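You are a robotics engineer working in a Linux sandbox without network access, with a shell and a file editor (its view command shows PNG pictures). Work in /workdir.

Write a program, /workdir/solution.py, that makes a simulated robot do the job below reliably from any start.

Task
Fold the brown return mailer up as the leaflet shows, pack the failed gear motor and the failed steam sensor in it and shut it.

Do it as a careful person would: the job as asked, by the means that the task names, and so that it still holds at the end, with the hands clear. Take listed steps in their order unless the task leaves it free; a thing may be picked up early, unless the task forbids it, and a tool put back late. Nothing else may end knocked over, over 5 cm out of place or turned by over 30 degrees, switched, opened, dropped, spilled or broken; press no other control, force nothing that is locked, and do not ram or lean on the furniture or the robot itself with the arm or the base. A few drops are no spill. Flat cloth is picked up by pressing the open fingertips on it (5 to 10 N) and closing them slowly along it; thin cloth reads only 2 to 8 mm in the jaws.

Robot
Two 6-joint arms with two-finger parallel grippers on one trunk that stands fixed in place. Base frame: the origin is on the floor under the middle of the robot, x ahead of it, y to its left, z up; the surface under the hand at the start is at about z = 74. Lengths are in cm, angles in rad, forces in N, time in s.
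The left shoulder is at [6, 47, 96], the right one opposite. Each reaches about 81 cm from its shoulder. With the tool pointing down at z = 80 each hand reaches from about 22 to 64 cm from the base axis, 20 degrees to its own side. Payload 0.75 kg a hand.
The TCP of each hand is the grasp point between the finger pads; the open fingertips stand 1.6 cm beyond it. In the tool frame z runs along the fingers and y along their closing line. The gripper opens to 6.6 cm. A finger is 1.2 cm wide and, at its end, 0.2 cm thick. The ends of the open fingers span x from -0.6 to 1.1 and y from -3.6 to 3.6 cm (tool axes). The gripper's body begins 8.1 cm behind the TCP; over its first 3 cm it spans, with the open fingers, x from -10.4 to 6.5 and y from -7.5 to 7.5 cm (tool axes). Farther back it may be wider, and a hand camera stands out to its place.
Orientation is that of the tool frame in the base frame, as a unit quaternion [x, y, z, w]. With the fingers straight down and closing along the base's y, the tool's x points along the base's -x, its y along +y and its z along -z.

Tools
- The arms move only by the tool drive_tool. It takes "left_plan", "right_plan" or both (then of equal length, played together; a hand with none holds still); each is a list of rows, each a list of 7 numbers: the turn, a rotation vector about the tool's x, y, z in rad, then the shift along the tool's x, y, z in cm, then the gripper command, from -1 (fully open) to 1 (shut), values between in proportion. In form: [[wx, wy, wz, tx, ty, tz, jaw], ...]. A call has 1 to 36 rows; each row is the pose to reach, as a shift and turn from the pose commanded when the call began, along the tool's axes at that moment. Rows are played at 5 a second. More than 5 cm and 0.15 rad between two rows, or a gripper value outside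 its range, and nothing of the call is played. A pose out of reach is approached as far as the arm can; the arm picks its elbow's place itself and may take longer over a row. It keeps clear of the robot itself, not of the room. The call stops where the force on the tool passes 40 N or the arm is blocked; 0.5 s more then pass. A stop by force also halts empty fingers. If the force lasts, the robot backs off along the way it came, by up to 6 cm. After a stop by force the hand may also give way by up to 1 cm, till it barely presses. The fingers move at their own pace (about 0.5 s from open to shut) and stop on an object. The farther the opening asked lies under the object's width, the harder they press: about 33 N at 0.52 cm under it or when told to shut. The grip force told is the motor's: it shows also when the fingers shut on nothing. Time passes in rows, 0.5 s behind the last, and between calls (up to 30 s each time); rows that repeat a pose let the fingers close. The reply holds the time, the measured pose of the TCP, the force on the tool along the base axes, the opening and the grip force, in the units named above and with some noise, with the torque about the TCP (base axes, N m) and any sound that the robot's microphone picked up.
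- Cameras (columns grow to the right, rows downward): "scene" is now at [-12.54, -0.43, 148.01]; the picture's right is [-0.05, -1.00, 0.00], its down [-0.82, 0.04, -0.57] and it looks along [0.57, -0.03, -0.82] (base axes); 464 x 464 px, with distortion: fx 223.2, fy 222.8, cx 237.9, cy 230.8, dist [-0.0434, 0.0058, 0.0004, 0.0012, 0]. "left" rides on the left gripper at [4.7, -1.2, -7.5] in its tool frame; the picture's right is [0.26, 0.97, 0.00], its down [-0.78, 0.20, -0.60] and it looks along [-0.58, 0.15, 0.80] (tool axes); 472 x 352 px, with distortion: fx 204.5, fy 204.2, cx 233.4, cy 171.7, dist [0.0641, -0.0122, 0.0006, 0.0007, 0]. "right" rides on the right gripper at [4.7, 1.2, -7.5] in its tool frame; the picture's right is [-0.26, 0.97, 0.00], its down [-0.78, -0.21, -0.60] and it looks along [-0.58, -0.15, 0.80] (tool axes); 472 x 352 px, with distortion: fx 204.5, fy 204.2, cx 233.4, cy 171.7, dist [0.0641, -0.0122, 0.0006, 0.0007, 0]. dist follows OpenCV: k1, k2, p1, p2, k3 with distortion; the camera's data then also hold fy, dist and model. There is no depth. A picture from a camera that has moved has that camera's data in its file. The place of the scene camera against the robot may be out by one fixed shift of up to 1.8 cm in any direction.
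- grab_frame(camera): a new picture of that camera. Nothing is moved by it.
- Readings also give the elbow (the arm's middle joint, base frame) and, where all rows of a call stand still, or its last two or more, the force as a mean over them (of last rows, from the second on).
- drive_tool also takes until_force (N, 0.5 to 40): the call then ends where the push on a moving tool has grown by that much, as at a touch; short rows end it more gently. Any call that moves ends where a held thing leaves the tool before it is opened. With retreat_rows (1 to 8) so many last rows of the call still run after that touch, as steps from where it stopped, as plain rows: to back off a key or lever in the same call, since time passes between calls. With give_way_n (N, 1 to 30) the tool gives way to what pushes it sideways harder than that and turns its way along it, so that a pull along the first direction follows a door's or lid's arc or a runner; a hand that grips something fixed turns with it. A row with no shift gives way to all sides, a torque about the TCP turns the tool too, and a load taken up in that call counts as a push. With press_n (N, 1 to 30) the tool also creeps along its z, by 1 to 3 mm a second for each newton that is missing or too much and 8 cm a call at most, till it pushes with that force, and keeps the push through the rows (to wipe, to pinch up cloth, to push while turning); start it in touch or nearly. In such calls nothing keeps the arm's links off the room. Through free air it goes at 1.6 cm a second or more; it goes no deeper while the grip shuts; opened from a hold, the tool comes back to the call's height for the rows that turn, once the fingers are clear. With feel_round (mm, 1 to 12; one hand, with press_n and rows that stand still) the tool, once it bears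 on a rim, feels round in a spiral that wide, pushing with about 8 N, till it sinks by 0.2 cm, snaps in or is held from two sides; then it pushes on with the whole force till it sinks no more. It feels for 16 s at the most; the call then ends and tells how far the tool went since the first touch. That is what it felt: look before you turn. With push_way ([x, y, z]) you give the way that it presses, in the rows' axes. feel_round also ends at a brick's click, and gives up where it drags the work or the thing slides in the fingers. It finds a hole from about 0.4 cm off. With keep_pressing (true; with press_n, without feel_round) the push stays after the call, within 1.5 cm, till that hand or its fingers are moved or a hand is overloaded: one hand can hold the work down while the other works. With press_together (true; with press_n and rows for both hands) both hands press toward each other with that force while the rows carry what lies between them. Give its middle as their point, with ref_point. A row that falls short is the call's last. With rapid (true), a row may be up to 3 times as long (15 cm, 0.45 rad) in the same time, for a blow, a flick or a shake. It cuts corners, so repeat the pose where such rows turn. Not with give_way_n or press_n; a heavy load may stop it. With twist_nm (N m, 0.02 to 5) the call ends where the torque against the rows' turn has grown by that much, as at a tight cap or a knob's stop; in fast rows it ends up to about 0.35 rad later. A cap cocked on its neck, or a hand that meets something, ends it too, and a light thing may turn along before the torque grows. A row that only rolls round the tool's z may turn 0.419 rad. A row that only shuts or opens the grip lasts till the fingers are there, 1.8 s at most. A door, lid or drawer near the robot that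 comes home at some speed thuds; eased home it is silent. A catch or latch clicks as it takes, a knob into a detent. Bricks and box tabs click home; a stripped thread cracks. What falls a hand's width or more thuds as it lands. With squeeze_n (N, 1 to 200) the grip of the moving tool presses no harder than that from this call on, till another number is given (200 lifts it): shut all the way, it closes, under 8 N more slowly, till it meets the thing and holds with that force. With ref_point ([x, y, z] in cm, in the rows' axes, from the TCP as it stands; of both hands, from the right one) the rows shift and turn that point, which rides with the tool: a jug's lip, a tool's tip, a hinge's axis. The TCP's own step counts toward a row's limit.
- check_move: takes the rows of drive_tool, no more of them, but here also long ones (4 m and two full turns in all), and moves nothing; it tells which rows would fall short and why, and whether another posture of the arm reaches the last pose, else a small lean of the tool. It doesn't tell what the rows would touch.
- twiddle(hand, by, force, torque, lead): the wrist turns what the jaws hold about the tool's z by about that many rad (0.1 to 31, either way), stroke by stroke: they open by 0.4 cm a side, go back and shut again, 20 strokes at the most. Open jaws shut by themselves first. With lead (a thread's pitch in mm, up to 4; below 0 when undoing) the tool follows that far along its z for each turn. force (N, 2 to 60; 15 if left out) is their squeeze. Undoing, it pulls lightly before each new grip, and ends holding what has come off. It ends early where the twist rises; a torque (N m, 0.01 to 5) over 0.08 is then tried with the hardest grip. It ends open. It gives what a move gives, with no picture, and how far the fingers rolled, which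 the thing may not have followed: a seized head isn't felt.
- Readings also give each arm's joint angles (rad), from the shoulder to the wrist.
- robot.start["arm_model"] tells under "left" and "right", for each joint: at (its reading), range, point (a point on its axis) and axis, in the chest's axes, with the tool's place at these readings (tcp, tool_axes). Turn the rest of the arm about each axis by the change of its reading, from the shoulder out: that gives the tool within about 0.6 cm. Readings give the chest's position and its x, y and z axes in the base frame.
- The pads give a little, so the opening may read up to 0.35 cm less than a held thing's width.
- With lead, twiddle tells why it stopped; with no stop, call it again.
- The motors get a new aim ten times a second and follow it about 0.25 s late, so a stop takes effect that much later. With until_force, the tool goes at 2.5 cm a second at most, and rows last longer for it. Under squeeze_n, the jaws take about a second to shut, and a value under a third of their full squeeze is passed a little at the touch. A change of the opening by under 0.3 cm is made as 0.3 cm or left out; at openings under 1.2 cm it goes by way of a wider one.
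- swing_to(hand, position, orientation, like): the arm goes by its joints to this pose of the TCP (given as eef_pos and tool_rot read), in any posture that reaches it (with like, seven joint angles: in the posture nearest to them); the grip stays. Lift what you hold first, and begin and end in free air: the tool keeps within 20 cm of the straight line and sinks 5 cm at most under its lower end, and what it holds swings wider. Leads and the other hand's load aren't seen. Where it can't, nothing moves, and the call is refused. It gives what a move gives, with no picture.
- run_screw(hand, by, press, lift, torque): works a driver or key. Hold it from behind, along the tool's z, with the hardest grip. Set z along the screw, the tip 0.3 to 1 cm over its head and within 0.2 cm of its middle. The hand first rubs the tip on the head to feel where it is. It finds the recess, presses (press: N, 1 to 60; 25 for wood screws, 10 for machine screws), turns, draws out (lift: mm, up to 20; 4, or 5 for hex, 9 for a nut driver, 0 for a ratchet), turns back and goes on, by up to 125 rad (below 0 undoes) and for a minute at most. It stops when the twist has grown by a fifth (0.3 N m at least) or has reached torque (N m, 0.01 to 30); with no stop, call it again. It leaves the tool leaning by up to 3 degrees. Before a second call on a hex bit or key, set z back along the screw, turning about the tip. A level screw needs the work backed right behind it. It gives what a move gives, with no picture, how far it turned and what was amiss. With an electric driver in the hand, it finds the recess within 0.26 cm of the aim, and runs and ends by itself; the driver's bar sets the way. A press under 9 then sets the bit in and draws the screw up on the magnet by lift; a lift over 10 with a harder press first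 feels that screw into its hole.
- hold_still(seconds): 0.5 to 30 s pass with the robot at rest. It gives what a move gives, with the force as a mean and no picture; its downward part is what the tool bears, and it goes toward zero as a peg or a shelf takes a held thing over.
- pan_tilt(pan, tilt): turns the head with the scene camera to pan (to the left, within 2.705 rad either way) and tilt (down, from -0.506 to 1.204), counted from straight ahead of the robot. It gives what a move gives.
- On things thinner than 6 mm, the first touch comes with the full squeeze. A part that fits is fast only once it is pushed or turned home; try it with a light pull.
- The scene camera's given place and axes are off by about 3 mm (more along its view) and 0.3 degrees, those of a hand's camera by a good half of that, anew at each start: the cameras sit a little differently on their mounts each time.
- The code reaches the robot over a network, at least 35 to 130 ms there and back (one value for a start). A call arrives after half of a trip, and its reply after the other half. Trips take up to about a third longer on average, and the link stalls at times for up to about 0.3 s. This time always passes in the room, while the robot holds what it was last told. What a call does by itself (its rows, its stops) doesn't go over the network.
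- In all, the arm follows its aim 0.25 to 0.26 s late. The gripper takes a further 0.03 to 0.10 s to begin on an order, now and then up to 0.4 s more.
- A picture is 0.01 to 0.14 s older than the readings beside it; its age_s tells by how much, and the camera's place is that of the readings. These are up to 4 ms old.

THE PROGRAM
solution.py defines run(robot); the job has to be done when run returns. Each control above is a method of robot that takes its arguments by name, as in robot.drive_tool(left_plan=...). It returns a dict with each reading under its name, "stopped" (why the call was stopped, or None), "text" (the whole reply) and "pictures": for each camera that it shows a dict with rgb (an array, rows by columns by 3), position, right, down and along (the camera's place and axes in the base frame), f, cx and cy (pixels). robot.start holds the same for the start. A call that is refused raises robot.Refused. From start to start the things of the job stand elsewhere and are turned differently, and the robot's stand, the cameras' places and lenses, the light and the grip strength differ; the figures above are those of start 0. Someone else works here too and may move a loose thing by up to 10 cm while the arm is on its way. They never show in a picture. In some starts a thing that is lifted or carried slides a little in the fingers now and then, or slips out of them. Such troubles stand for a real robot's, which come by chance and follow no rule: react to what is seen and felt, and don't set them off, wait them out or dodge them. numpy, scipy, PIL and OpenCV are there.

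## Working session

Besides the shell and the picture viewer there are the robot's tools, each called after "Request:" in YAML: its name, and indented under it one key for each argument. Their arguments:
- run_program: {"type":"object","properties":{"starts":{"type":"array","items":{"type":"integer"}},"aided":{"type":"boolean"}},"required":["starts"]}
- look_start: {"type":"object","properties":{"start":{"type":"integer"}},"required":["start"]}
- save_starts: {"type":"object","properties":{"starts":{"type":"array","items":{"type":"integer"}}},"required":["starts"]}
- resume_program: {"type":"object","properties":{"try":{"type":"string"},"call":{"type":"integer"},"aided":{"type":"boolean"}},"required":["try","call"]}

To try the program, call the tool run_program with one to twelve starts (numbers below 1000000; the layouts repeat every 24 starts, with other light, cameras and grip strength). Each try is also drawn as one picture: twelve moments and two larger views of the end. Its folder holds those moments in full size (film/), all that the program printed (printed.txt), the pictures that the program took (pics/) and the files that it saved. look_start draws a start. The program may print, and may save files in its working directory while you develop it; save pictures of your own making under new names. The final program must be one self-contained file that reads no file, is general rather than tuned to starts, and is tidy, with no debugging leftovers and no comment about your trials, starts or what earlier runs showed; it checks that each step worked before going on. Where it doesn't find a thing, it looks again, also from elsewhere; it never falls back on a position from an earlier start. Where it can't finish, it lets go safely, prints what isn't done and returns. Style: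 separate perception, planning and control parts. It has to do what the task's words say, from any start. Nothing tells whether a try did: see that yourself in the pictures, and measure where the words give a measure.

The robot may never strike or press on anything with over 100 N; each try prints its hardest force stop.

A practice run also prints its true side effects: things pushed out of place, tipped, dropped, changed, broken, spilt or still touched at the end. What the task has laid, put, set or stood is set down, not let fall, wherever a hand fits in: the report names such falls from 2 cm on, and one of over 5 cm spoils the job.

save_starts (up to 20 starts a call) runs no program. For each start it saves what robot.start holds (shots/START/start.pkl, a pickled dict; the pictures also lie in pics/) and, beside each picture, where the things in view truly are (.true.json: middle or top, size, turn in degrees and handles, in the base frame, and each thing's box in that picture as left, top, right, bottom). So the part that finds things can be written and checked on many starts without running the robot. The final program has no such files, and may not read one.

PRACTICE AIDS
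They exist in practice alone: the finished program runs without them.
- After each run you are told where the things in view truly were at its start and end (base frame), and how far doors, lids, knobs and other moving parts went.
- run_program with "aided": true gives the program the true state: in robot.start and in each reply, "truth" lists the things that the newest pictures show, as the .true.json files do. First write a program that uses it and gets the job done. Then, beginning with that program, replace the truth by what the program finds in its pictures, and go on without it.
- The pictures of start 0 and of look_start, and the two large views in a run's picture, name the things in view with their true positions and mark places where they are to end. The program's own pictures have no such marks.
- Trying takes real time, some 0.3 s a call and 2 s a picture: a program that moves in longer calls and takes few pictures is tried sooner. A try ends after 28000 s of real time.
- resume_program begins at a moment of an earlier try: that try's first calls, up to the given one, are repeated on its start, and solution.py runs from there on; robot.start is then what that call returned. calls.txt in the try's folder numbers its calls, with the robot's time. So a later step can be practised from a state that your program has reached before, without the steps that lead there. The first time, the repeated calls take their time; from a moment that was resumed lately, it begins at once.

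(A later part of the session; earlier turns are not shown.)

```bash
cd /workdir; sed -n 271,524p dev/ops.py
```

```text
    for a0,a1 in((0,45),(45,90),(90,125)):
        b.move({h:[G(e,np.interp(e,(0,40),(0.9,0.25)),np.interp(e,(90,125),(6.6,4.5))).pushing((0.5+e/35)*unit(G(e+1).p-G(e).p)) for e in np.linspace(a0,a1,5)[1:]]},step=0.7);b.show(f'wing {a1}',h,finger=fr)
    W=lambda w:S(lid_pt(7.2-a*0.9,u,w/2-0.15),att,w)
    b.move({h:[W(2.4)]*2},step=0.5);b.show('pinch',h)
    b.move({h:[W(1.3)]*2},step=0.5);b.show('pinch',h)
    b.move({h:[replace(W(1.0),opening=0)]*2},squeeze_n=15);b.show('pinch',h)
    b.mem['grip']=replace(W(1.0),opening=0);b.mem['W']=(u,a)
def unwing(b,h):
    b[h].rebase();p=b[h].pose();S=b.st(h);O=lambda w:replace(p,opening=w).shifted(S.way(0,-(w-b[h].width)/2+0.6,0))
    b.move({h:[O(3),O(5).shifted(S.way(1.5,0,0)),O(5.5).shifted(S.way(7,0,2)),park(b,h)]},step=1.5,squeeze_n=200);b.show('unwing',h)
def flap_pt(phi,th,d,off,X=0):
    return lid_pt(X,9.5+d*cosd(th)+off*sind(th),d*sind(th)-off*cosd(th),phi)
def straddle(S,phi,th,d=3.0,bank=0,X=0,gap=0.15):
    f=flap_pt(phi,th,d,0.15,X)
    # the rear tip lies on the lid's back, square to the fingers from the front tip
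    c=vec(0,cosd(bank),sind(bank));n=vec(0,-cosd(phi),-sind(phi));w=((f-lid_pt(X,0,-gap,phi))@n)/-(c@n)
    return S(f+c*w/2,(0,60,0,bank),w)
def flap(b,h,d=3.0):
    S=b.st(h);fr=(0,-1,0);att=(0,60,0,-4)
    G=lambda e,off=0.25,w=6.6:S(flap_pt(0,e,d,off),att,w,fr)
    b.reach({h:[G(0,3).shifted(S.way(10,0,6)),G(0,3).shifted(UP*4),G(0,2.5)]},tries=1,within=0.3);b.show('flap',h,finger=fr)
    for a0,a1 in((0,45),(45,90),(90,125)):
        b.move({h:[G(e,np.interp(e,(0,40),(1.2,0.2)),np.interp(e,(90,125),(6.6,4.2))).pushing((0.5+e/25)*unit(G(e+1).p-G(e).p)) for e in np.linspace(a0,a1,5)[1:]]},step=0.7);b.show(f'flap {a1}',h,finger=fr)
    b.move({h:[straddle(S,0,137,d,-12)]*2},step=0.5);b.show('straddle',h,finger=fr)
def shut(b,h,d=3.0):
    S=b.st(h);fr=(0,-1,0)
    for phi,th in((15,135),(30,132),(45,128),(57,122),(65,116),(72,110)):
        go(b,{h:straddle(S,phi,th,d,min(32,phi-(180-th)/2+10)).pushing(DN*4)},step=0.5);b.show(f'shut {phi}',h,finger=fr)
def wing(b,h,u=5.3,a=3.0):
    S=b.st(h);att=(0,14,0,0);fr=(0,-1,0)
    pt=lambda e,d:lid_pt(7.2+a*cosd(e)+d*sind(e),u,a*sind(e)-d*cosd(e))
    G=lambda e,d=0.3,w=6.6:S(pt(e,d),att,w,fr)
    b.reach({h:[G(0,2.5).shifted(S.way(6,0,3)),G(0,2.0)]},tries=1,within=0.3);b.show('wing',h,finger=fr)
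    b.move({h:[G(e,np.interp(e,(0,40),(0.9,0.25)),np.interp(e,(90,125),(6.6,4.5))).pushing((0.5+e/35)*unit(G(e+1).p-G(e).p)) for e in np.linspace(10,125,12)]},step=0.7);b.show(f'wing',h,finger=fr)
    W=lambda w:S(lid_pt(7.2-a*0.9,u,w/2-0.15),att,w)
    b.move({h:[W(2.4),W(1.3)]+[replace(W(0.8),opening=0)]*2},step=0.5);b.show('pinch',h)
    b.mem['grip']=replace(W(0.8),opening=0);b.mem['W']=(u,a)
def flap(b,h):
    S=b.st(h);fr=(0,-1,0);att=(0,60,0,-4);o=OTHER[h]
    def G(e,off=None):
        d=np.interp(e,(50,125),(3.9,3.2));phi=np.interp(e,(0,15,70,110),(0,6,6,0))
        return S(flap_pt(phi,e,d,np.interp(e,(0,40),(0.7,0.2)) if off is None else off),att,np.interp(e,(90,125),(6.6,4.2)),fr)
    b.reach({h:[G(0,3).shifted(S.way(10,0,6)),G(0,3).shifted(UP*4),G(0,2.0)]},tries=1,within=0.3);b.show('flap',h,finger=fr)
    for a0,a1 in((0,30),(30,60),(60,90),(90,125)):
        E=np.linspace(a0,a1,4)[1:]
        b.move({h:[G(e).pushing((1.5+e/25)*S.way(0,-cosd(e),-sind(e))) for e in E],o:[b.mem['grip'].pushing(DN*8+S.way(0,np.interp(e,(0,20,60,100,125),(0,3,4,0,-3)),0)) for e in E]},step=0.7);b.show(f'flap {a1}',(h,o),finger=fr)
    b.move({h:[straddle(S,0,137,3.2,-12)]*2,o:b.mem['grip'].pushing(DN*4)},step=0.5);b.show('straddle',h,finger=fr)
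# ---- second design
def tilted(S,psi,lift=0):
    T=turn(S.axes[:,0],psi);p=S.origin+S.axes@vec(0,-4.9,0)
    return Stance(S.hand,p+T@(S.origin-p)+UP*lift,T@S.axes)
def fork(S,s,th,X,r,be,most):
    bank=min(th-90,most);w=(th-90-bank)*0.1
    tip=vec(X,s*(4.9+r*cosd(th)),0.15+r*sind(th))+min(w,0.15)*vec(0,s*sind(th),-cosd(th))
    return S(tip,(0,be,0,s*bank),w,(0,s,1))
def front_wall(b,h):
    o=OTHER[h];X=2.8;OUT=(0,-1,0);att=(0,78,0,4);be=78
    lift_edge(b,h,(X,-4.35),OUT,0,angle=30,sq=10);S=b.st(h)
    b.move({h:S((X,-11.4,3),att,6.6,OUT),o:b.st(o)((8,2.4,9),(-10,55,0,0))})
    hold(b,o,(3,2.4),(-10,55,0,0),20)
    b.reach({h:S((X,-11.2,1.0),att,6.6,OUT)},tries=1);b.move({h:S((X,-11.1,0.45),att,6.6,OUT)},step=0.4);b.show('behind',h,finger=OUT)
    b.press(h,S.way(0,1,0),3.5,rows=7);b.show('in',h,finger=OUT)
    for i in range(6):
        z=S.tip(b[h],OUT)[2]
        if z>3.9 or (hx.DRY and i>2):break
        b.press(h,S.way(0,1,0),3.5,rows=8,shift=UP*min(2.2,4.9-z));b.show('up',h,finger=OUT)
    S=b.st(h);G=lambda th,w=0,back=0,r=3.8:wall_grip(S,-1,th,X,r,be,w,back);f=S.way(0,1,0)
    b.move({h:[S((X,-6.2,4.2),(0,be,0,0),2.5,OUT).pushing(f),G(85,1.0),G(85,0)]},step=0.5);b.show('pinch',h)
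    b.mem['front']=(S.tip(b[h])[0],S.tip(b[h])[2]-0.15,be)
def front_fold(b,h):
    o=OTHER[h];X,r,be=b.mem['front']
    unhold(b,o);b.move({o:park(b,o)});b.show('alone',h)
    S=HOME(h,34);G=lambda th:wall_grip(S,-1,th,X,r,be)
    b[h].rebase();b.move({h:b[h].goal.shifted(UP*0.8)});b.reach({h:G(65).shifted(UP*0.9)},tries=1,within=0.2);b.show('home',h);th=65
    for a in(90,115,130,144):
        b.move({h:[G(x).pushing(DN*8) for x in np.linspace(th,a,int(a-th)//4+1)[1:]]});th=a;b.show(f'fold {a}',h)
    b.wait(20);b.show('held',h)
    b.move({h:[G(x).pushing(DN*(x-86)/8) for x in np.linspace(140,86,14)]});b.show('back',h)
def back_wall(b,h):
    o=OTHER[h];X,r,be=b.mem['front'];x=39.5
    F=lambda psi,x=x,lift=0:wall_grip(tilted(HOME(o,x),psi,lift),-1,86,X,r,be)
    W=lambda psi,th,w=0,x=x,X=6.3:wall_grip(tilted(HOME(h,x),psi),1,th,X,5.0,40,w)
    b.move({o:[F(8,34,0.3),F(20,37,0.3),F(31,x,0.3)]});b.reach({o:F(31)},tries=1,within=0.2);b.show('tilted',o)
    b.swing(h,W(24,6,6.6,X=19).shifted(UP*6),True);b.show('swung',h)
    b.reach({h:W(24,4,6.6,X=15)},tries=1,within=0.3);b.pic('scene',h);b.reach({h:W(24,4,6.6)},tries=1,within=0.2);b.show('around',h)
    b.move({h:[W(24,4)]*3});b.show('pinch',h)
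    for a,c in((20,14),(13,28),(6,42),(0,56)):
        b.move({h:W(a,c),o:F(a+1).pushing(DN*3)},step=0.7);b.show(f'flatten {a} {c}',(h,o))
    b.move({h:[W(0,th,x=xx).pushing(DN*5) for th,xx in((68,38.5),(80,37.5),(92,36.5))],o:[F(0,xx).pushing(DN*2) for xx in(38.5,37.5,36.5)]},step=0.7);b.show('upright',(h,o))
    b.move({h:W(0,92,x=36.5).pushing(DN*12)})
    release_front(b,o);b.show('alone',h);S=HOME(h,36.5);th=92
    for a in(115,130,145):
        b.move({h:[fork(S,1,t,6.3,5.0,40,38).pushing(DN*8) for t in np.linspace(th,a,int(a-th)//4+1)[1:]]});th=a;b.show(f'fold {a}',h)
    b.wait(20);b.pic('scene');b.show('held',h)
    b.move({h:[fork(S,1,t,6.3,5.0,40,38).pushing(DN*(t-86)/8) for t in np.linspace(141,86,14)]});b.show('back',h)
    b.mem['grip']=W(0,86,x=36.5)
def front_fold(b,h):
    o=OTHER[h];X,r,be=b.mem['front']
    unhold(b,o);b.move({o:park(b,o)});b.show('alone',h)
    G=lambda th:fork(HOME(h,np.interp(th,(85,125),(35,33.2))),-1,th,X,r,be,46)
    b[h].rebase();b.move({h:b[h].goal.shifted(UP*0.8)});b.reach({h:G(80).shifted(UP*0.9)},tries=1,within=0.2);b.show('home',h);th=80
    for a in(95,115,130,144):
        b.move({h:[G(x).pushing(DN*8) for x in np.linspace(th,a,int(a-th)//4+1)[1:]]});th=a;b.show(f'fold {a}',h)
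    b.wait(20);b.show('held',h)
    b.move({h:[G(x).pushing(DN*(x-86)/8) for x in np.linspace(140,86,14)]});b.show('back',h)
def back_wall(b,h):
    o=OTHER[h];X,r,be=b.mem['front'];x=38;H=lambda h,x=x:HOME(h,x,5,-73)
    F=lambda psi,x=x,lift=0:wall_grip(tilted(H(o,x),psi,lift),-1,86,X,r,be)
    W=lambda psi,th,w=0,x=x,X=6.3:wall_grip(tilted(H(h,x),psi),1,th,X,5.0,38,w)
    b.move({o:[F(8,36,0.3),F(20,37,0.3),F(31,x,0.3)]});b.reach({o:F(31)},tries=1,within=0.2);b.show('tilted',o)
    b.swing(h,W(24,6,6.6,X=19).shifted(UP*6),True);b.show('swung',h)
    b.reach({h:W(24,4,6.6,X=15)},tries=1,within=0.3);b.pic('scene',h);b.reach({h:W(24,4,6.6)},tries=1,within=0.2);b.show('around',h)
    b.move({h:[W(24,4)]*3});b.show('pinch',h)
    for a,c in((20,14),(13,28),(6,42),(0,56)):
        b.move({h:W(a,c),o:F(a+1).pushing(DN*3)},step=0.7);b.show(f'flatten {a} {c}',(h,o))
    b.move({h:[W(0,th).pushing(DN*5) for th in(68,80,92)],o:F(0).pushing(DN*2)},step=0.7);b.show('upright',(h,o))
    b.move({h:W(0,92).pushing(DN*12)})
    release_front(b,o);b.show('alone',h);S=H(h);th=92
    for a in(115,130,145):
        b.move({h:[fork(S,1,t,6.3,5.0,38,38).pushing(DN*8) for t in np.linspace(th,a,int(a-th)//4+1)[1:]]});th=a;b.show(f'fold {a}',h)
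    b.wait(20);b.pic('scene');b.show('held',h)
    b.move({h:[fork(S,1,t,6.3,5.0,38,38).pushing(DN*(t-86)/8) for t in np.linspace(141,86,14)]});b.show('back',h)
    b.mem['grip']=W(0,86)
def e_of(th): return np.interp(th,(0,20,90,143),(35,30,6,-14))
def ear_pinch(S,th,w=0,p=30,a=0.5,s=3.6,e=None,back=0):
    return ear_grip(S,th,e_of(th) if e is None else e,p,a,s,w,w/2,back)
def propped(S,lift):
    """front hinge lifted, flap's end on the table"""
    return tilted(S,-np.degrees(lift/30.2),lift)
def e_of(th): return np.interp(th,(0,20,90,143),(40,33,5,-22))
def front_fold(b,h):
    o=OTHER[h];X,r,be=b.mem['front']
    unhold(b,o);b.move({o:park(b,o)});b.show('alone',h)
    G=lambda th:wall_grip(HOME(h,35,-6,-110),-1,th,X,r,be)
    b[h].rebase();b.move({h:b[h].goal.shifted(UP*0.8)});b.reach({h:G(82).shifted(UP*0.9)},tries=1,within=0.2);b.show('home',h);th=82
    for a in(115,135,146):
        b.move({h:[G(x).pushing(DN*8) for x in np.linspace(th,a,int(a-th)//4+1)[1:]]});th=a;b.show(f'fold {a}',h)
    b.wait(15);b.show('held',h)
    b.move({h:[G(x).pushing(DN*(x-86)/8) for x in np.linspace(140,86,14)]});b.show('back',h)
def back_wall(b,h):
    o=OTHER[h];X,r,be=b.mem['front'];H=lambda h:HOME(h,35,2,-72);S=H(h)
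    F=lambda lift,th:wall_grip(propped(H(o),lift),-1,th,X,r,be)
    W=lambda lift,th,w=0,**k:ear_pinch(propped(S,lift),th,w,28,**k)
    b.move({o:[b[o].goal.shifted(UP),F(1.5,82),F(4.8,74)]});b.reach({o:F(4.8,74)},tries=1,within=0.2);b.show('propped',o)
    b.swing(h,W(4.8,0,4).shifted(S.way(9,0,7)),True);b.show('swung',h)
    b.reach({h:W(4.8,0,4).shifted(S.way(7,0,0.2))},tries=1,within=0.3);b.pic('scene',h);b.reach({h:W(4.8,0,4)},tries=1,within=0.2);b.show('around',h)
    b.move({h:[W(4.8,0)]*3});b.show('pinch',h)
    for l,c in((3,15),(1.2,30),(0,45)):
        b.move({h:W(l,c),o:F(l,80)},step=0.7);b.show(f'flatten {l} {c}',(h,o))
    b.move({h:W(0,60).pushing(DN*2)});release_front(b,o);b.show('alone',h);th=60
    for a in(90,115,130,145):
        b.move({h:[W(0,t).pushing(DN*4) for t in np.linspace(th,a,int(a-th)//4+1)[1:]]});th=a;b.show(f'fold {a}',h)
    b.wait(15);b.pic('scene');b.show('held',h)
    b.move({h:[W(0,t).pushing(DN*(t-86)/15) for t in np.linspace(141,84,14)]});b.show('back',h)
    b.move({h:[W(0,84,2)]*2+[W(0,84,2,back=7)]});b.pic('scene');b.show('free',h)
def grip_lid(b,h,to=88,home=None):
    S=b.st(h);th=b.ang('B') if not hx.DRY else 85;G=lambda th,w=0,back=0:lid_pose(S,th,0,w,back)
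    b.reach({h:[G(th,3.5,13),G(th,3.5,7.5)]},tries=1,within=0.3);b.reach({h:G(th,3.5)},tries=1,within=0.2);b.move({h:[G(th)]*2});b.show('grip',h)
    if home is not None:
        b.move({h:b[h].goal.shifted(UP*0.5)});S=home;b.reach({h:G(th).shifted(UP*0.5)},tries=1,within=0.2)
        if hx.DRY:b.th['brown return mailer'].update(centre=list(S.origin),yaw=np.degrees(np.arctan2(S.axes[1,0],S.axes[0,0])))
    b.reach({h:G(to)},tries=1);b.mem['grip']=G(to);b.move({h:G(to).pushing(DN*12)});b.show('upright',h)
def ear(b,h,sg,th,a=3.0,s=3.4):
    S=b.st(h);att=(0,31,0,sg*(th-90));fr=(0,-sg,0)
    G=lambda e,d,w=4.2:S(ear_pt(sg,th,e,a,s,d),att,w,fr)
    b.reach({h:[G(0,2.2).shifted(S.way(5,0,4)),G(0,1.9)]},tries=1,within=0.3);b.show('ear',h,finger=fr)
    for E in (np.linspace(10,60,6),np.linspace(70,125,6)):
        b.move({h:[G(e,np.interp(e,(0,40),(0.9,0.25)),np.interp(e,(100,125),(4.2,3.3))).pushing((0.5+e/50)*unit(G(e+1,0).p-G(e,0).p)) for e in E]},step=0.7);b.show(f'swept',h,finger=fr)
    W=lambda w:S(ear_pt(sg,th,180,a*0.75,s,0.2-w/2),att,w)
    b.move({h:[W(2.0),W(1.3),replace(W(0.8),opening=0),W(2.0),W(4.2)]},step=0.7);b.show('pinched',h)
    b.move({h:[W(5).shifted(S.way(2.5,0,3.2)),W(5).shifted(S.way(8,0,5))]},step=1.5);b.show('off',h)
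def carry(b,h,G,home):
    b.move({h:b[h].goal.shifted(UP*0.5)});b.reach({h:G.shifted(UP*0.5)},tries=1,within=0.2)
    if hx.DRY:b.th['brown return mailer'].update(centre=list(home.origin),yaw=np.degrees(np.arctan2(home.axes[1,0],home.axes[0,0])))
def grip_front(b,h,home=None,X=2.2,be=55,r=3.9,to=84):
    S=b.st(h);th=85;G=lambda th,w=0,back=0:wall_grip(S,-1,th,X,r,be,w,back)
    b.reach({h:[G(th,3.5,10),G(th,3.5,3.5)]},tries=1,within=0.3);b.reach({h:G(th,3.5)},tries=1,within=0.2);b.move({h:[G(th)]*2});b.show('grip',h)
    if home is not None:S=home;carry(b,h,G(th),home)
    b.reach({h:G(to)},tries=1);b.mem['grip']=G(to);b.move({h:G(to).pushing(DN*12)});b.show('upright',h)
def release(b,h):
    g=b.mem['grip'];b.move({h:g});p=replace(g,opening=3)
    b.move({h:[p,p,p.shifted(-7*p.R[:,2]+UP*2),park(b,h)]});b.show('released',h)
def side_ears(b,h,yaw):
    o=OTHER[h]
    grip_front(b,o,HOME(o,39,0,yaw));ear(b,h,-1,84);b.move({h:park(b,h)});release(b,o)
    grip_lid(b,o,84);ear(b,h,1,84);b.move({h:park(b,h)});b.pic('scene',h)
def raise_side(b,h,Y=-1,lift=3.5):
    o=OTHER[h];S=b.st(h);G=lambda x,z,p=40:S((x,Y,z),(0,p,-90,0));g=b.mem['grip']
    b.move({h:G(23,6,46),o:g.shifted(UP*lift)});b.reach({o:g.shifted(UP*lift)},tries=1);b.show('lifted',o)
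    b.reach({h:G(22,1.4,46)},tries=1);b.move({h:G(19.0,1.3,46)},step=0.5);b.show('under',h);b.pic('scene',h)
    b.move({h:G(18.3,2.6,42),o:g},step=0.5);b.move({o:g.pushing(DN*7)});b.show('down',o)
    b.move({h:[G(x,z) for x,z in((17.2,4.5),(14.8,7.2),(11.8,8.8),(8.5,9.2))]},step=1);b.show(f'up',h)
def roll(b,h,Y=-1.5):
    S=b.st(h);f=S.way(-2,0,0)
    for u,l,bank in[((6.3,9),(10.3,4.3),0),((4.4,8),(8.5,3.2),0),((4.1,6.2),(8.5,3.2),0),((4.3,4.3),(8.5,3.0),6),((5.0,3.3),(8.5,3.0),13),((6.2,2.9),(8.5,2.9),16)]:
        go(b,{h:span(S,u,l,Y,-90,bank).pushing(f)},step=0.5);b.show(f'roll {u}',h,finger=(-1,0,0))
    for w,z in((1.9,2.9),(1.55,2.9),(1.25,2.9),(1.25,2.4),(1.25,2.0),(0.9,1.7),(0.9,1.4)):
        b.move({h:[span(S,(8.5-w,z),(8.5,z),Y,-90,16).pushing(DN*2)]*2},step=0.5);b.show(f'close {w} {z}',h,finger=(-1,0,0))
        if 'click' in b.last['text']:break
    leave_wall(b,h)
def side_wall(b,h):
    o=OTHER[h];home=HOME(o,36,0,-90);G=lid_pose(home,88,10);carry(b,o,G,home);b.reach({o:G},tries=1);b.mem['grip']=G;b.show('home',o)
    raise_side(b,h);roll(b,h);b.mem['grip']=lid_pose(home,88,0)
def raise_side(b,h,Y=-1,lift=3.5):
    o=OTHER[h];S=b.st(h);G=lambda x,z,p=40:S((x,Y,z),(0,p,-90,0));g=b.mem['grip']
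    b.move({h:G(23,6,46),o:g.shifted(UP*lift)});b.reach({o:g.shifted(UP*lift)},tries=1);b.show('lifted',o)
    b.reach({h:G(22,1.4,46)},tries=1);b.move({h:G(19.0,1.3,46)},step=0.5);b.show('under',h)
    b.move({h:G(18.3,2.6,42),o:g},step=0.5);b.move({o:g.pushing(DN*10)});b.show('down',o)
    b.move({h:[G(x,z) for x,z in((17.2,4.5),(14.8,7.2),(11.8,8.8),(8.5,9.2))]},step=1);b.show(f'up',h)
    So=b.st(o);b.move({o:[lid_pose(So,B,l).pushing(DN*12+So.way(0,-k,0)) for B,l,k in((87,3,1),(90,8,2))]},step=0.5);b.show('squared',o)
def roll(b,h,Y=-1.3):
    S=b.st(h);f=S.way(-2,0,0)
    for u,l,bank in[((6.3,9),(10.3,4.3),0),((4.4,8),(8.5,3.2),0),((4.1,6.2),(8.5,3.2),4),((4.3,4.3),(8.5,3.0),9),((5.0,3.3),(8.5,3.0),14),((6.2,2.9),(8.5,2.9),17)]:
        go(b,{h:span(S,u,l,Y,-90,bank).pushing(f)},step=0.5);b.show(f'roll {u}',h,finger=(-1,0,0))
    for w,z in((1.9,2.9),(1.55,2.9),(1.25,2.9),(1.25,2.4),(1.25,2.0),(0.9,1.7),(0.9,1.4)):
        b.move({h:[span(S,(8.5-w,z),(8.5,z),Y,-90,17).pushing(DN*2)]*2},step=0.5);b.show(f'close {w} {z}',h,finger=(-1,0,0))
        if 'click' in b.last['text']:break
    leave_wall(b,h)
def side_wall(b,h):
    o=OTHER[h];raise_side(b,h);roll(b,h);b.mem['grip']=lid_pose(b.st(o),88,0)
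def click(b,h,Y=-1.3):
    for sq in(10,18):
        b[h].rebase();p=b[h].pose();S=b.st(h)
        g=replace(span(S,(7.55,2.9),(8.45,2.9),Y,-90,17),opening=0)
        go(b,{h:[replace(g,opening=1.6)]*2+[g]*3},squeeze_n=sq);b.show(f'squeezed {sq}',h)
        for dz in(0.5,1.0,1.5):
            b.move({h:g.shifted(DN*dz).pushing(DN*sq)},step=0.15);b.show(f'down {dz}',h)
            if 'click' in b.last['text']:return
def raise_side(b,h,Y=-1,lift=3.5):
    o=OTHER[h];S=b.st(h);G=lambda x,z,p=40:S((x,Y,z),(0,p,-90,0));g=b.mem['grip']
    b.move({h:G(23,6,46),o:g.shifted(UP*lift)});b.reach({o:g.shifted(UP*lift)},tries=1);b.show('lifted',o)
    b.reach({h:G(22,1.4,46)},tries=1);b.move({h:G(19.0,1.3,46)},step=0.5);b.show('under',h)
    b.move({h:G(18.3,2.6,42),o:g},step=0.5);b.move({o:g.pushing(DN*10)});b.show('down',o)
    b.move({h:[G(x,z) for x,z in((17.2,4.5),(14.8,7.2),(11.8,8.8),(8.5,9.2))]},step=1);b.show(f'up',h)
def roll(b,h,Y=-1.1):
    S=b.st(h);f=S.way(-2,0,0)
    for u,l,bank in[((6.3,9),(10.3,4.3),0),((4.4,8),(8.5,3.2),0),((4.1,6.0),(8.5,3.2),7),((4.3,4.2),(8.5,3.0),15),((5.0,3.2),(8.5,3.0),19),((6.2,3.0),(8.5,3.0),19),((6.9,3.0),(8.5,3.0),19)]:
        go(b,{h:span(S,u,l,Y,-90,bank).pushing(f)},step=0.5);b.show(f'roll {u}',h,finger=(-1,0,0))
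    g=replace(span(S,(7.55,3.0),(8.45,3.0),Y,-90,19),opening=0);z=g.R[:,2]
    for sq in(12,20):
        go(b,{h:[g]*3},squeeze_n=sq);b.show(f'squeezed {sq}',h)
        for dz in(0.5,1.0,1.4):
            if 'click' in b.last['text']:return
            b.move({h:g.shifted(z*dz).pushing(z*sq)},step=0.15);b.show(f'down {dz}',h)
        if 'click' in b.last['text']:return
        go(b,{h:[replace(b[h].goal,opening=1.6,force=0*z)]*2+[replace(g,opening=1.6)]})
def side_wall(b,h):
    raise_side(b,h);roll(b,h);leave_wall(b,h)
def leave_wall(b,h):
    b[h].rebase();p=replace(b[h].pose(),opening=2.2);S=b.st(h)
    go(b,{h:[p,p]},squeeze_n=200);b.move({h:[p.shifted(-6*p.R[:,2]),park(b,h)]});b.show('free',h)
def release(b,h):
    g=b.mem['grip'];b.move({h:g});b[h].rebase();p=replace(b[h].pose(),opening=3)
    b.move({h:[p,p,p.shifted(-8*p.R[:,2]+UP*1),p.shifted(-8*p.R[:,2]+b.st(h).way(4,0,4)),park(b,h)]});b.show('released',h)
```

```bash
cd /workdir; cat dev/clr.py dev/dry.py dev/pre dev/lg dev/srch.py dev/mont.py; cat dev/fit1.py; sed -n 1,60p dev/lib.py
```

```text
from hx import *
from model import *
import cv2
def _pp():
    o={}
    for n,(_,_,_,ol) in PANELS.items():
        ol=np.array(ol,'f');g=np.array([(x,y) for x in np.arange(ol[:,0].min(),ol[:,0].max(),0.5) for y in np.arange(ol[:,1].min(),ol[:,1].max(),0.5) if cv2.pointPolygonTest(ol,(float(x),float(y)),False)>=0])
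        e=np.vstack([np.linspace(a,b,int(np.linalg.norm(b-a)/0.3)+2) for a,b in zip(ol,np.roll(ol,1,0))]);g=np.vstack([g,e]);o[n]=np.c_[g,np.full(len(g),MID)]
    return o
PP=_pp()
BOX=[((-2.3,2.5),(-7.7,7.7),(-10.2,-7.5)),((4,6.5),(-2,2),(-9.3,-7)),((-10.8,-6),(-2.2,2.2),(-14,-9.8)),((-6,2),(-2,2),(-14,-10)),((-2.8,2.8),(-2.8,2.8),(-23,-14))]
def sdf(P,w):
    """P in tool frame -> distances to fingers, body"""
    body=np.min([np.linalg.norm(np.maximum(np.abs(P-np.mean(B,1))-np.diff(B,axis=1)[:,0]/2,0),axis=1)+np.minimum((np.abs(P-np.mean(B,1))-np.diff(B,axis=1)[:,0]/2).max(1),0) for B in map(np.array,BOX)],0)
    d=1.6-P[:,2];y=np.abs(P[:,1])-w/2;dd=np.clip(d,0,6.3)
    f=np.max([-d,d-9.2,(np.abs(P[:,0]-0.2)-0.78-0.35*dd)*0.94,0.07*dd-y,(y-0.2-0.42*dd)*0.92],0)
    return f,body
def gap(g,S,angles,skip=()):
    fr=panel_frames(angles);out=[]
    for n,P in PP.items():
        if n in skip: continue
        R,t=fr[n];Q=((P@R.T+t)@S.axes.T+S.origin-g.p)@g.R;f,b=sdf(Q,g.opening);out+=[(f.min()-0.15,n+'/f'),(b.min()-0.15,n+'/B')]
    return sorted(out)
def gaps(g,S,angles,lim=1.0,skip=('floor',)): return ' '.join(f'{n}:{d:.1f}' for d,n in gap(g,S,angles,skip) if d<lim)
def pts(g): return g.p+hand_pts(jaw_command(g.opening))@g.R.T
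def hh(a,b):
    f,bd=sdf((pts(a)-b.p)@b.R,b.opening);f2,bd2=sdf((pts(b)-a.p)@a.R,a.opening);return round(min(f.min(),bd.min(),f2.min(),bd2.min()),1)
def low(g): P=pts(g);return round(P[HAND_BODY0:,2].min()-74,1)
def plat(g): P=pts(g);return round(np.linalg.norm(np.maximum(P[:,[0,2]]-[17,83],0),axis=1).min(),1)
"""dry.py START [TIME]: kinematic dry run of solution.py (from a snapshot if TIME is given)"""
import sys;sys.path.insert(0,'/workdir/dev')
import os;os.chdir('/workdir/tmp')
from hx import *
import hx,ctl,json,runpy
from scipy.spatial.transform import Rotation as Rot
class Fake:
    class Refused(Exception):pass
    def __init__(s,n,t=None):
        s.start=pickle.load(open(f'/workdir/shots/{n}/start.pkl','rb'));th={}
        for f in glob.glob(f'/workdir/shots/{n}/pics/*.true.json'):
            for x in json.load(open(f))['things']: th[x['name']]=x
        s.K={h:Kinematics(s.start['arm_model'][h],vec(0,0,96)) for h in SIDE}
        if t:
            d=pickle.load(open(f'/workdir/tmp/snaps/{n}_{t:.2f}.pkl','rb'));k=min(list(d)[::-1],key=lambda x:abs(d[x][1]-int(sys.argv[3])) if len(sys.argv)>3 else 0);arms,_,th,_=d[k];s.start['time']=k[0]
            for h,a in arms.items():
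                s.start[h+'_eef_pos']=list(a.read_p);s.start[h+'_tool_rot']=list(Rot.from_matrix(a.read_R).as_quat());s.start[h+'_joint angles']=list(np.insert(a.q,2,0));s.start[h+'_gripper_width']=a.width
        for k in SH: th.setdefault('brown return mailer '+k,{'name':'brown return mailer '+k,'now':0.})
        s.start['truth']=list(th.values());s.r=dict(s.start);s.r['text']='';s.n=0;s.now={};s.k={}
        s.c={h:(np.array(s.r[h+'_eef_pos']),Rot.from_quat(s.r[h+'_tool_rot']).as_matrix()) for h in s.K}
    def check(s,h,p,R,jaw,q,sing=True):
        a=s.dev[h];D,t=a.kin.displacement(q,a.offset);P=(p+hand_pts(jaw)@R.T)@D.T+t;s.now[h]=P;m=[]
        if ((P[:,0]<17.8)&(P[:,2]<84)).any():m.append('platform')
        if P[HAND_BODY0:,2].min()<74.3:m.append('table')
        if OTHER[h] in s.now:
            d=np.linalg.norm(P[:,None]-s.now[OTHER[h]][None],axis=2).min()
            if d<1.5:m.append(f'hands{d:.0f}')
        if sing and abs(q[4])<0.15:m.append('wrist singular')
        k=(s.dev.n,tuple(m))
        if m and k!=s.k.get(h):builtins.print('   CHECK call',s.dev.n+1,h,m,p,q)
        s.k[h]=k
    def drive_tool(s,**k):
        H=[h for h in s.K if h+'_plan' in k];N=len(k[H[0]+'_plan']);c0=dict(s.c);pr={h:np.zeros(7) for h in H}
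        for i in range(N):
            for h in H:
                p0,R0=c0[h];q=np.array(s.r[h+'_joint angles'])[Kinematics.JOINTS];r=np.array(k[h+'_plan'][i]);p=p0+R0@r[3:6];R=R0@from_rotvec(r[:3]);q,e=s.K[h].solve(p,R,q)
                if np.linalg.norm(r[3:6]-pr[h][3:6])>5 or np.linalg.norm(rotvec(from_rotvec(pr[h][:3]).T@from_rotvec(r[:3])))>0.15:builtins.print('ROW TOO LONG',h,s.dev.n+1,i,r-pr[h])
                pr[h]=r;r=r.copy()
                if 'press_n' in k and r[6]>0.99 and s.r[h+'_gripper_width']>5:r[6]=-0.85
                s.check(h,p,R,r[6],q);s.c[h]=(p,R);s.r[h+'_joint angles']=list(np.insert(q,2,0));s.r[h+'_gripper_width']=round((1-r[6])*3.3,2)
        for h in H:
            p,R=s.c[h];q=np.array(s.r[h+'_joint angles'])[Kinematics.JOINTS]
            if 'press_n' in k: s.dev[h].lag*=0
            else:
                D,t=s.K[h].displacement(q,-s.dev[h].lag);p=D@p+t;R=D@R;s.r[h+'_joint angles']=list(np.insert(q-s.dev[h].lag,2,0))
            s.r[h+'_eef_pos']=list(p);s.r[h+'_tool_rot']=list(Rot.from_matrix(R).as_quat())
        s.r['time']+=0.5+0.2*N
        return dict(s.r)
    def swing_to(s,hand,position,orientation,like):
        h=hand;q0=np.array(s.r[h+'_joint angles'])[Kinematics.JOINTS];q1=np.array(like)[Kinematics.JOINTS];P=[]
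        for u in np.linspace(0,1,20):
            q=q0+(q1-q0)*u;p,R,_=s.K[h].chain(q);P.append(p);s.check(h,p,R,1-s.r[h+'_gripper_width']/3.3,np.where(np.arange(6)==4,1,q) if 0 else q,False)
        builtins.print('   swing',h,np.degrees(q0).round(),np.degrees(q1).round(),'box',np.min(P,0).round(),np.max(P,0).round())
        s.r[h+'_joint angles']=list(like);s.r[h+'_eef_pos']=position;s.r[h+'_tool_rot']=orientation;s.c[h]=(np.array(position),Rot.from_quat(orientation).as_matrix());s.r['time']+=3
        return dict(s.r)
    def __getattr__(s,n): return lambda **k: dict(s.r,pictures=s.start['pictures'])
hx.DRY=True
f=Fake(int(sys.argv[1]),float(sys.argv[2]) if len(sys.argv)>2 else None)
_i=Dev.__init__
def init(s,*a,**k): _i(s,*a,**k);f.dev=s
Dev.__init__=init
runpy.run_path('/workdir/solution.py')['run'](f);print('time',f.r['time'])
#!/bin/bash
# pre RUN CALL : dry run from there
cd /workdir; d=$(ls -d runs/$1_*|head -1); s=${d##*start}
W=${W-1} python dev/dry.py $s $(grep "^$2 " $d/calls.txt | cut -d' ' -f2) $2 2>&1 | grep -v '^\[' | grep -v '^snap'
#!/bin/bash
d=$(ls -d /workdir/runs/* | tail -1); echo $d; cat $d/log.txt
from ik import *
from clr import *
def ear_pt(sg,th,e,a,s,d):
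    up=vec(0,sg*cosd(th),sind(th));n=vec(0,-sg*sind(th),cosd(th));X=vec(1,0,0)
    return vec(8,sg*4.9,0.15)+a*(cosd(e)*X+sind(e)*n)+s*up-d*(cosd(e)*n-sind(e)*X)
def ikm(h,goals,flipped=False,q=None):
    """smallest margin (deg) to joint limits / singularity along the goals"""
    try: q=K[h].posture(goals[0],flipped) if q is None else q
    except Trouble: return -99,None
    m=99;Q=[];cur=goals[0]
    for g in goals:
        for k in (1,2,3):
            x=between(cur,g,k/3);q,e=K[h].solve(x.p,x.R,q)
            if e>0.3: return -50,None
            m=min(m,np.degrees(np.minimum(q-K[h].range[:,0],K[h].range[:,1]-q).min()),abs(np.degrees(q[4]))-5)
        cur=g;Q.append(np.degrees(q).round())
    return m,Q
import sys,cv2,numpy as np,glob
# mont.py run cols scale names...
def mont(ims,cols):
    h=max(i.shape[0] for i in ims);w=max(i.shape[1] for i in ims)
    ims=[cv2.copyMakeBorder(i,0,h-i.shape[0],0,w-i.shape[1],0) for i in ims]
    while len(ims)%cols: ims.append(np.zeros_like(ims[0]))
    return np.vstack([np.hstack(ims[i:i+cols]) for i in range(0,len(ims),cols)])
if __name__=='__main__':
    run=glob.glob(f'/workdir/runs/{sys.argv[1]}_*')[0];cols=int(sys.argv[2]);sc=float(sys.argv[3]);ims=[]
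    for n in sys.argv[4:]:
        for f in sorted(glob.glob(f'{run}/pics/*{n}*.png')):
            im=cv2.imread(f)
            if 'scene' in f:
                import json;from lib import project
                c={k:np.array(v) for k,v in json.load(open(f[:-3]+'json')).items()};u=project(c,[[37,0,80]])[0].astype(int)
                im=cv2.resize(cv2.getRectSubPix(im,(157,117),(float(u[0]),float(u[1]))),(472,352),interpolation=cv2.INTER_CUBIC)
            else: im=im[::-1,::-1].copy()
            im=(255*(im/255.)**0.75).astype(np.uint8)
            im=cv2.resize(im,None,fx=sc,fy=sc,interpolation=cv2.INTER_CUBIC)
            cv2.putText(im,f.split('/')[-1][:-4],(4,16),0,0.55,(0,255,255),2);ims.append(im)
    cv2.imwrite('/workdir/tmp/a.png',mont(ims,cols))
from lib import *
from fit0 import samples,moved
from scipy.ndimage import map_coordinates
half=[(1.1,-10.7),(8,-10.65),(10,-10.3),(12.4,-8.9),(12.4,-5.4),None,(12.5,-5),(14.05,-5),None,(14.1,-4.65),(20.35,-4.35),(20.35,-1),None,(20.35,1),(20.35,4.35),(14.1,4.65),None,(14.05,5),(12.5,5),None,(12.4,5.4),(12.4,8.9),(10,10.3),(8.5,10.45),None,(8.3,11.25),(9.2,11.8),(10,12.5),(11,13.7),(11.85,15),(11.85,17.9),(7.2,19.5),None,(6.6,20.5),(6.6,23.4),(6.2,24.5),(5,25.3),None,(5,25.35),(0,25.35)]
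P0,N0=samples(half)
def edges(cc,g,P,N,r):
    H,W=g.shape;d=P-cc['position'];ok=d@cc['along']>0.5*np.linalg.norm(d,axis=1)
    u=project(cc,P);T=np.cross(N,[0,0,1]);t=project(cc,P+0.05*T)-u;n=np.c_[t[:,1],-t[:,0]];n/=np.linalg.norm(n,axis=1)[:,None];n*=np.sign(((project(cc,P+0.05*N)-u)*n).sum(1))[:,None]
    ok&=(u[:,0]>4)&(u[:,0]<W-5)&(u[:,1]>4)&(u[:,1]<H-5)
    s=np.arange(-r-3,r+3.01,0.5);q=u[:,None]+n[:,None]*s[None,:,None];v=map_coordinates(g,[q[...,1],q[...,0]],order=1,mode='nearest')
    gr=v[:,4:-8]-v[:,8:-4];k=gr.argmax(1);i=np.arange(len(k));kk=np.clip(k,1,gr.shape[1]-2)
    a,b,cx=gr[i,kk-1],gr[i,kk],gr[i,kk+1];off=s[6:-6][kk]+0.5*np.clip(0.5*(a-cx)/np.minimum(a-2*b+cx,-1e-6),-1,1)
    ok&=(b>15)&(v[i,kk+12]>28)&(v[i,kk]>70)
    return ok,u,n,off
def campose(K,c,q,dq,m):
    p0,R0=K.fk(q);p1,R1=K.fk(q+dq);D=R1@R0.T;pos=p1+D@(c['position']-p0)+R1@m[:3];D=R1@Rot.from_rotvec(m[3:]).as_matrix()@R0.T
    return dict(c,position=pos,**{k:D@c[k] for k in('right','down','along')})
def grav(K,q):
    p,R,P,Ax=K.fk(q,True)
    M=[(1.5,(P[1]+P[2])/2),(1.2,(P[2]+P[4])/2),(0.4,P[4]),(0.9,p-13*R[:,2])];first=[1,2,3,5]
    t=np.zeros(6)
    for (m,c),f in zip(M,first):
        for j in range(f+1):t[j]+=Ax[j]@np.cross((c-P[j])/100,[0,0,-9.81*m])
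    return t
if __name__=='__main__':
    B={23:(35.1,-1.9,-82),1:(35.2,-6.2,-109),2:(39.8,-1.9,-121)};ALL={}
    for st in B:
        S,s0=pickle.load(open(f'/workdir/runs/028_start{st}/views.pkl','rb'));K={h:Kin(s0['arm_model'][h]) for h in('left','right')};V=[]
        for h,c,r in S:
            c={k:np.array(v) if k!='rgb' else v for k,v in c.items()};im=c['rgb'].astype('f');V.append((h,c,np.array(r[h+'_joint angles'])[Kin.J],cv2.GaussianBlur(im[:,:,0]-0.3*im[:,:,2],(0,0),0.8)))
        sig=np.r_[[0.05,0.05,0.006],np.tile(np.r_[[0.03]*6,[0.15]*3,[0.003]*3],2)];x=np.zeros(27)
        def cam(x,v):
            o=3 if v[0]=='left' else 15;return campose(K[v[0]],v[1],v[2],x[o:o+6],x[o+6:o+12])
        def pts(x):
            R=rot([0,0,1],B[st][2]+np.degrees(x[2]));return P0@R.T+[B[st][0]+x[0],B[st][1]+x[1],74],N0@R.T
        for r in(24,20,16,12,8,6,5,4):
            P,N=pts(x);Js=[];os=[];ids=[]
            for i,v in enumerate(V):
                ok,u,n,off=edges(cam(x,v),v[3],P,N,r);J=np.zeros((ok.sum(),27));o=3 if v[0]=='left' else 15
                if not ok.any():continue
                for j in [0,1,2,*range(o,o+12)]:
                    y=x.copy();y[j]+=1e-4;J[:,j]=((project(cam(y,v),pts(y)[0][ok])-u[ok])*n[ok]).sum(1)/1e-4
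                Js.append(J);os.append(off[ok]);ids+=[i]*ok.sum()
            J=np.vstack(Js);o=np.concatenate(os);dx=np.zeros(27);Pr=np.diag(1/sig**2)
            for sc in(r,r/2,r/3):
                w=0.05/(1+((o-J@dx)/sc)**2)**2;dx=np.linalg.solve(J.T@(J*w[:,None])+Pr,J.T@(w*o)-Pr@x)
            x+=dx
        res=o-J@dx;ids=np.array(ids)
        print(st,x[:3],'L',np.degrees(x[3:9]),x[9:12],'R',np.degrees(x[15:21]),x[21:24]);print('  med res',np.array([np.median(np.abs(res[ids==i])) for i in range(32)]))
        # per view residual pose
        P,N=pts(x);out=[]
        for i,v in enumerate(V):
            c=cam(x,v);y=np.zeros(6)
            for r in(6,4,3,3):
                cc=moved(c,y);ok,u,n,off=edges(cc,v[3],P,N,r);J=np.stack([((project(moved(c,y+e*1e-3),P)-u)*n).sum(1)/1e-3 for e in np.eye(6)],1)[ok];o=off[ok];dx=np.zeros(6);Pr=np.diag(1/A(.5,.5,.5,.03,.03,.03)**2)
                for sc in(r,r/2,0.8):
                    w=1/(1+((o-J@dx)/sc)**2)**2;dx=np.linalg.solve(J.T@(J*w[:,None])+Pr,J.T@(w*o)-Pr@y)
                y+=dx
            tip=K[v[0]].fk(v[2]);tip=tip[0]+1.6*tip[1][:,2];dt=y[:3]+np.cross(y[3:],tip-c['position'])
            out.append(np.r_[dt,np.degrees(y[3:]),np.median(np.abs(o-J@dx))])
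            ALL[st,i]=(v[0],v[1],v[2],moved(c,y),J.T@(J*w[:,None]),K[v[0]])
        out=np.array(out);print('  per-view rms L',np.sqrt((out[::2]**2).mean(0)),'R',np.sqrt((out[1::2]**2).mean(0)))
    pickle.dump(ALL,open('/workdir/tmp/all.pkl','wb'))
import numpy as np, cv2, pickle, builtins
_log=open('log.txt','a',buffering=1) if 'runs' in __import__('os').getcwd() else None
def print(*a,**k): builtins.print(*a,**k,file=_log)
from scipy.spatial.transform import Rotation as Rot
np.set_printoptions(precision=2,suppress=True,linewidth=200)
A=lambda *a: np.array(a,float)
def unit(v): v=np.asarray(v,float); return v/np.linalg.norm(v)
def frame(z, x=None, y=None):
    z=unit(z)
    if x is None:
        x=np.cross(y,z)
    x=np.array(x,float);x=unit(x-z*(x@z))
    return np.column_stack([x,np.cross(z,x),z])
def rot(axis,deg): return Rot.from_rotvec(unit(axis)*np.radians(deg)).as_matrix()
def rv(R): return Rot.from_matrix(R).as_rotvec()
def rod(a,t):
    K=np.array([[0,-a[2],a[1]],[a[2],0,-a[0]],[-a[1],a[0],0]]);return np.eye(3)+np.sin(t)*K+(1-np.cos(t))*K@K
class Kin:
    J=[0,1,3,4,5,6]
    def __init__(s,m):
        s.at=np.array(m['at'])[s.J];s.rng=np.array(m['range'])[s.J];s.pt=np.array(m['point'])[s.J]+[0,0,96];s.ax=np.array([unit(m['axis'][j]) for j in s.J])
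        s.tcp=np.array(m['tcp'])+[0,0,96];s.R=Rot.from_matrix(np.array(m['tool_axes']).T).as_matrix()
    def fk(s,q,full=False):
        R=np.eye(3);t=np.zeros(3);P=[];Ax=[]
        for i in range(6):
            P.append(R@s.pt[i]+t);Ax.append(R@s.ax[i])
            Ri=rod(s.ax[i],q[i]-s.at[i]);t=t+R@(s.pt[i]-Ri@s.pt[i]);R=R@Ri
        p=R@s.tcp+t
        return (p,R@s.R,np.array(P),np.array(Ax)) if full else (p,R@s.R)
    def jac(s,q):
        p,R,P,Ax=s.fk(q,True);return np.vstack([np.cross(Ax,p-P).T,Ax.T])
    def ik(s,p,R,q,n=60):
        q=np.array(q,float)
        for _ in range(n):
            p0,R0,P,Ax=s.fk(q,True);e=np.r_[p-p0,20*rv(R@R0.T)]
            if np.linalg.norm(e)<1e-2:break
            J=np.vstack([np.cross(Ax,p0-P).T,20*Ax.T])
            d=np.linalg.solve(J.T@J+0.5*np.eye(6),J.T@e);d*=min(1,0.3/np.abs(d).max())
            q=np.clip(q+d,s.rng[:,0],s.rng[:,1])
        return q,np.linalg.norm(e)
def project(cam,P):
    d=np.atleast_2d(P)-cam['position'];z=d@cam['along'];x=d@cam['right']/z;y=d@cam['down']/z
    k1,k2,p1,p2,k3=cam['dist'];r=x*x+y*y;g=1+k1*r+k2*r*r+k3*r**3
    return np.c_[cam['cx']+cam['f']*(x*g+2*p1*x*y+p2*(r+2*x*x)),cam['cy']+cam['fy']*(y*g+p1*(r+2*y*y)+2*p2*x*y)]
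def rays(cam,uv):
    K=np.array([[cam['f'],0,cam['cx']],[0,cam['fy'],cam['cy']],[0,0,1]])
    n=cv2.undistortPointsIter(np.asarray(uv,float).reshape(-1,1,2),K,np.array(cam['dist'],float),None,None,(3,30,1e-6)).reshape(-1,2)
    return n[:,:1]*cam['right']+n[:,1:]*cam['down']+np.array(cam['along'])
SH={'front wall':'F','back wall':'B','lid':'L','tuck flap':'T','left front ear':'lfe','right front ear':'rfe','left back ear':'lbe','right back ear':'rbe',
 'left outer wall':'lo','left wall top':'lt','left inner wall':'li','right outer wall':'ro','right wall top':'rt','right inner wall':'ri','left lid wing':'lw','right lid wing':'rw'}
KP=A(60,240,210,30,100,15);LAG=A(1.5,11,7.5,2,4,1)*1e-3
DRY=False;PLAT_X=17.8;PLAT_Z=84
def _box(x,y,z,d=1.5):
    g=[np.linspace(a,b,max(2,int(abs(b-a)/d)+1)) for a,b in(x,y,z)];G=np.stack(np.meshgrid(*g,indexing='ij'),-1)
    m=np.ones(G.shape[:3],bool);m[1:-1,1:-1,1:-1]=False;return G[m]
BODY=np.vstack([_box((-2.3,2.5),(-7.7,7.7),(-10.2,-7.6)),_box((4,6.5),(-2,2),(-9.3,-7)),_box((-10.8,-6),(-2.2,2.2),(-14,-9.8)),_box((-4,2),(-2,2),(-14,-10)),_box((-2.8,2.8),(-2.8,2.8),(-23,-14))])
FING=np.array([(x*(0.6+0.35*min(d,6.3))+0.25,0.1+y*(0.1+0.42*min(d,6.2)),1.6-d) for d in np.arange(0,9.1,1) for x in(-1,0,1) for y in(0,1)])
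HAND_BODY0=2*len(FING)
def hand_pts(jaw):
    w=(1-jaw)*3.3/2;f=FING+[0,w,0];return np.vstack([f,f*[1,-1,1],BODY])
```

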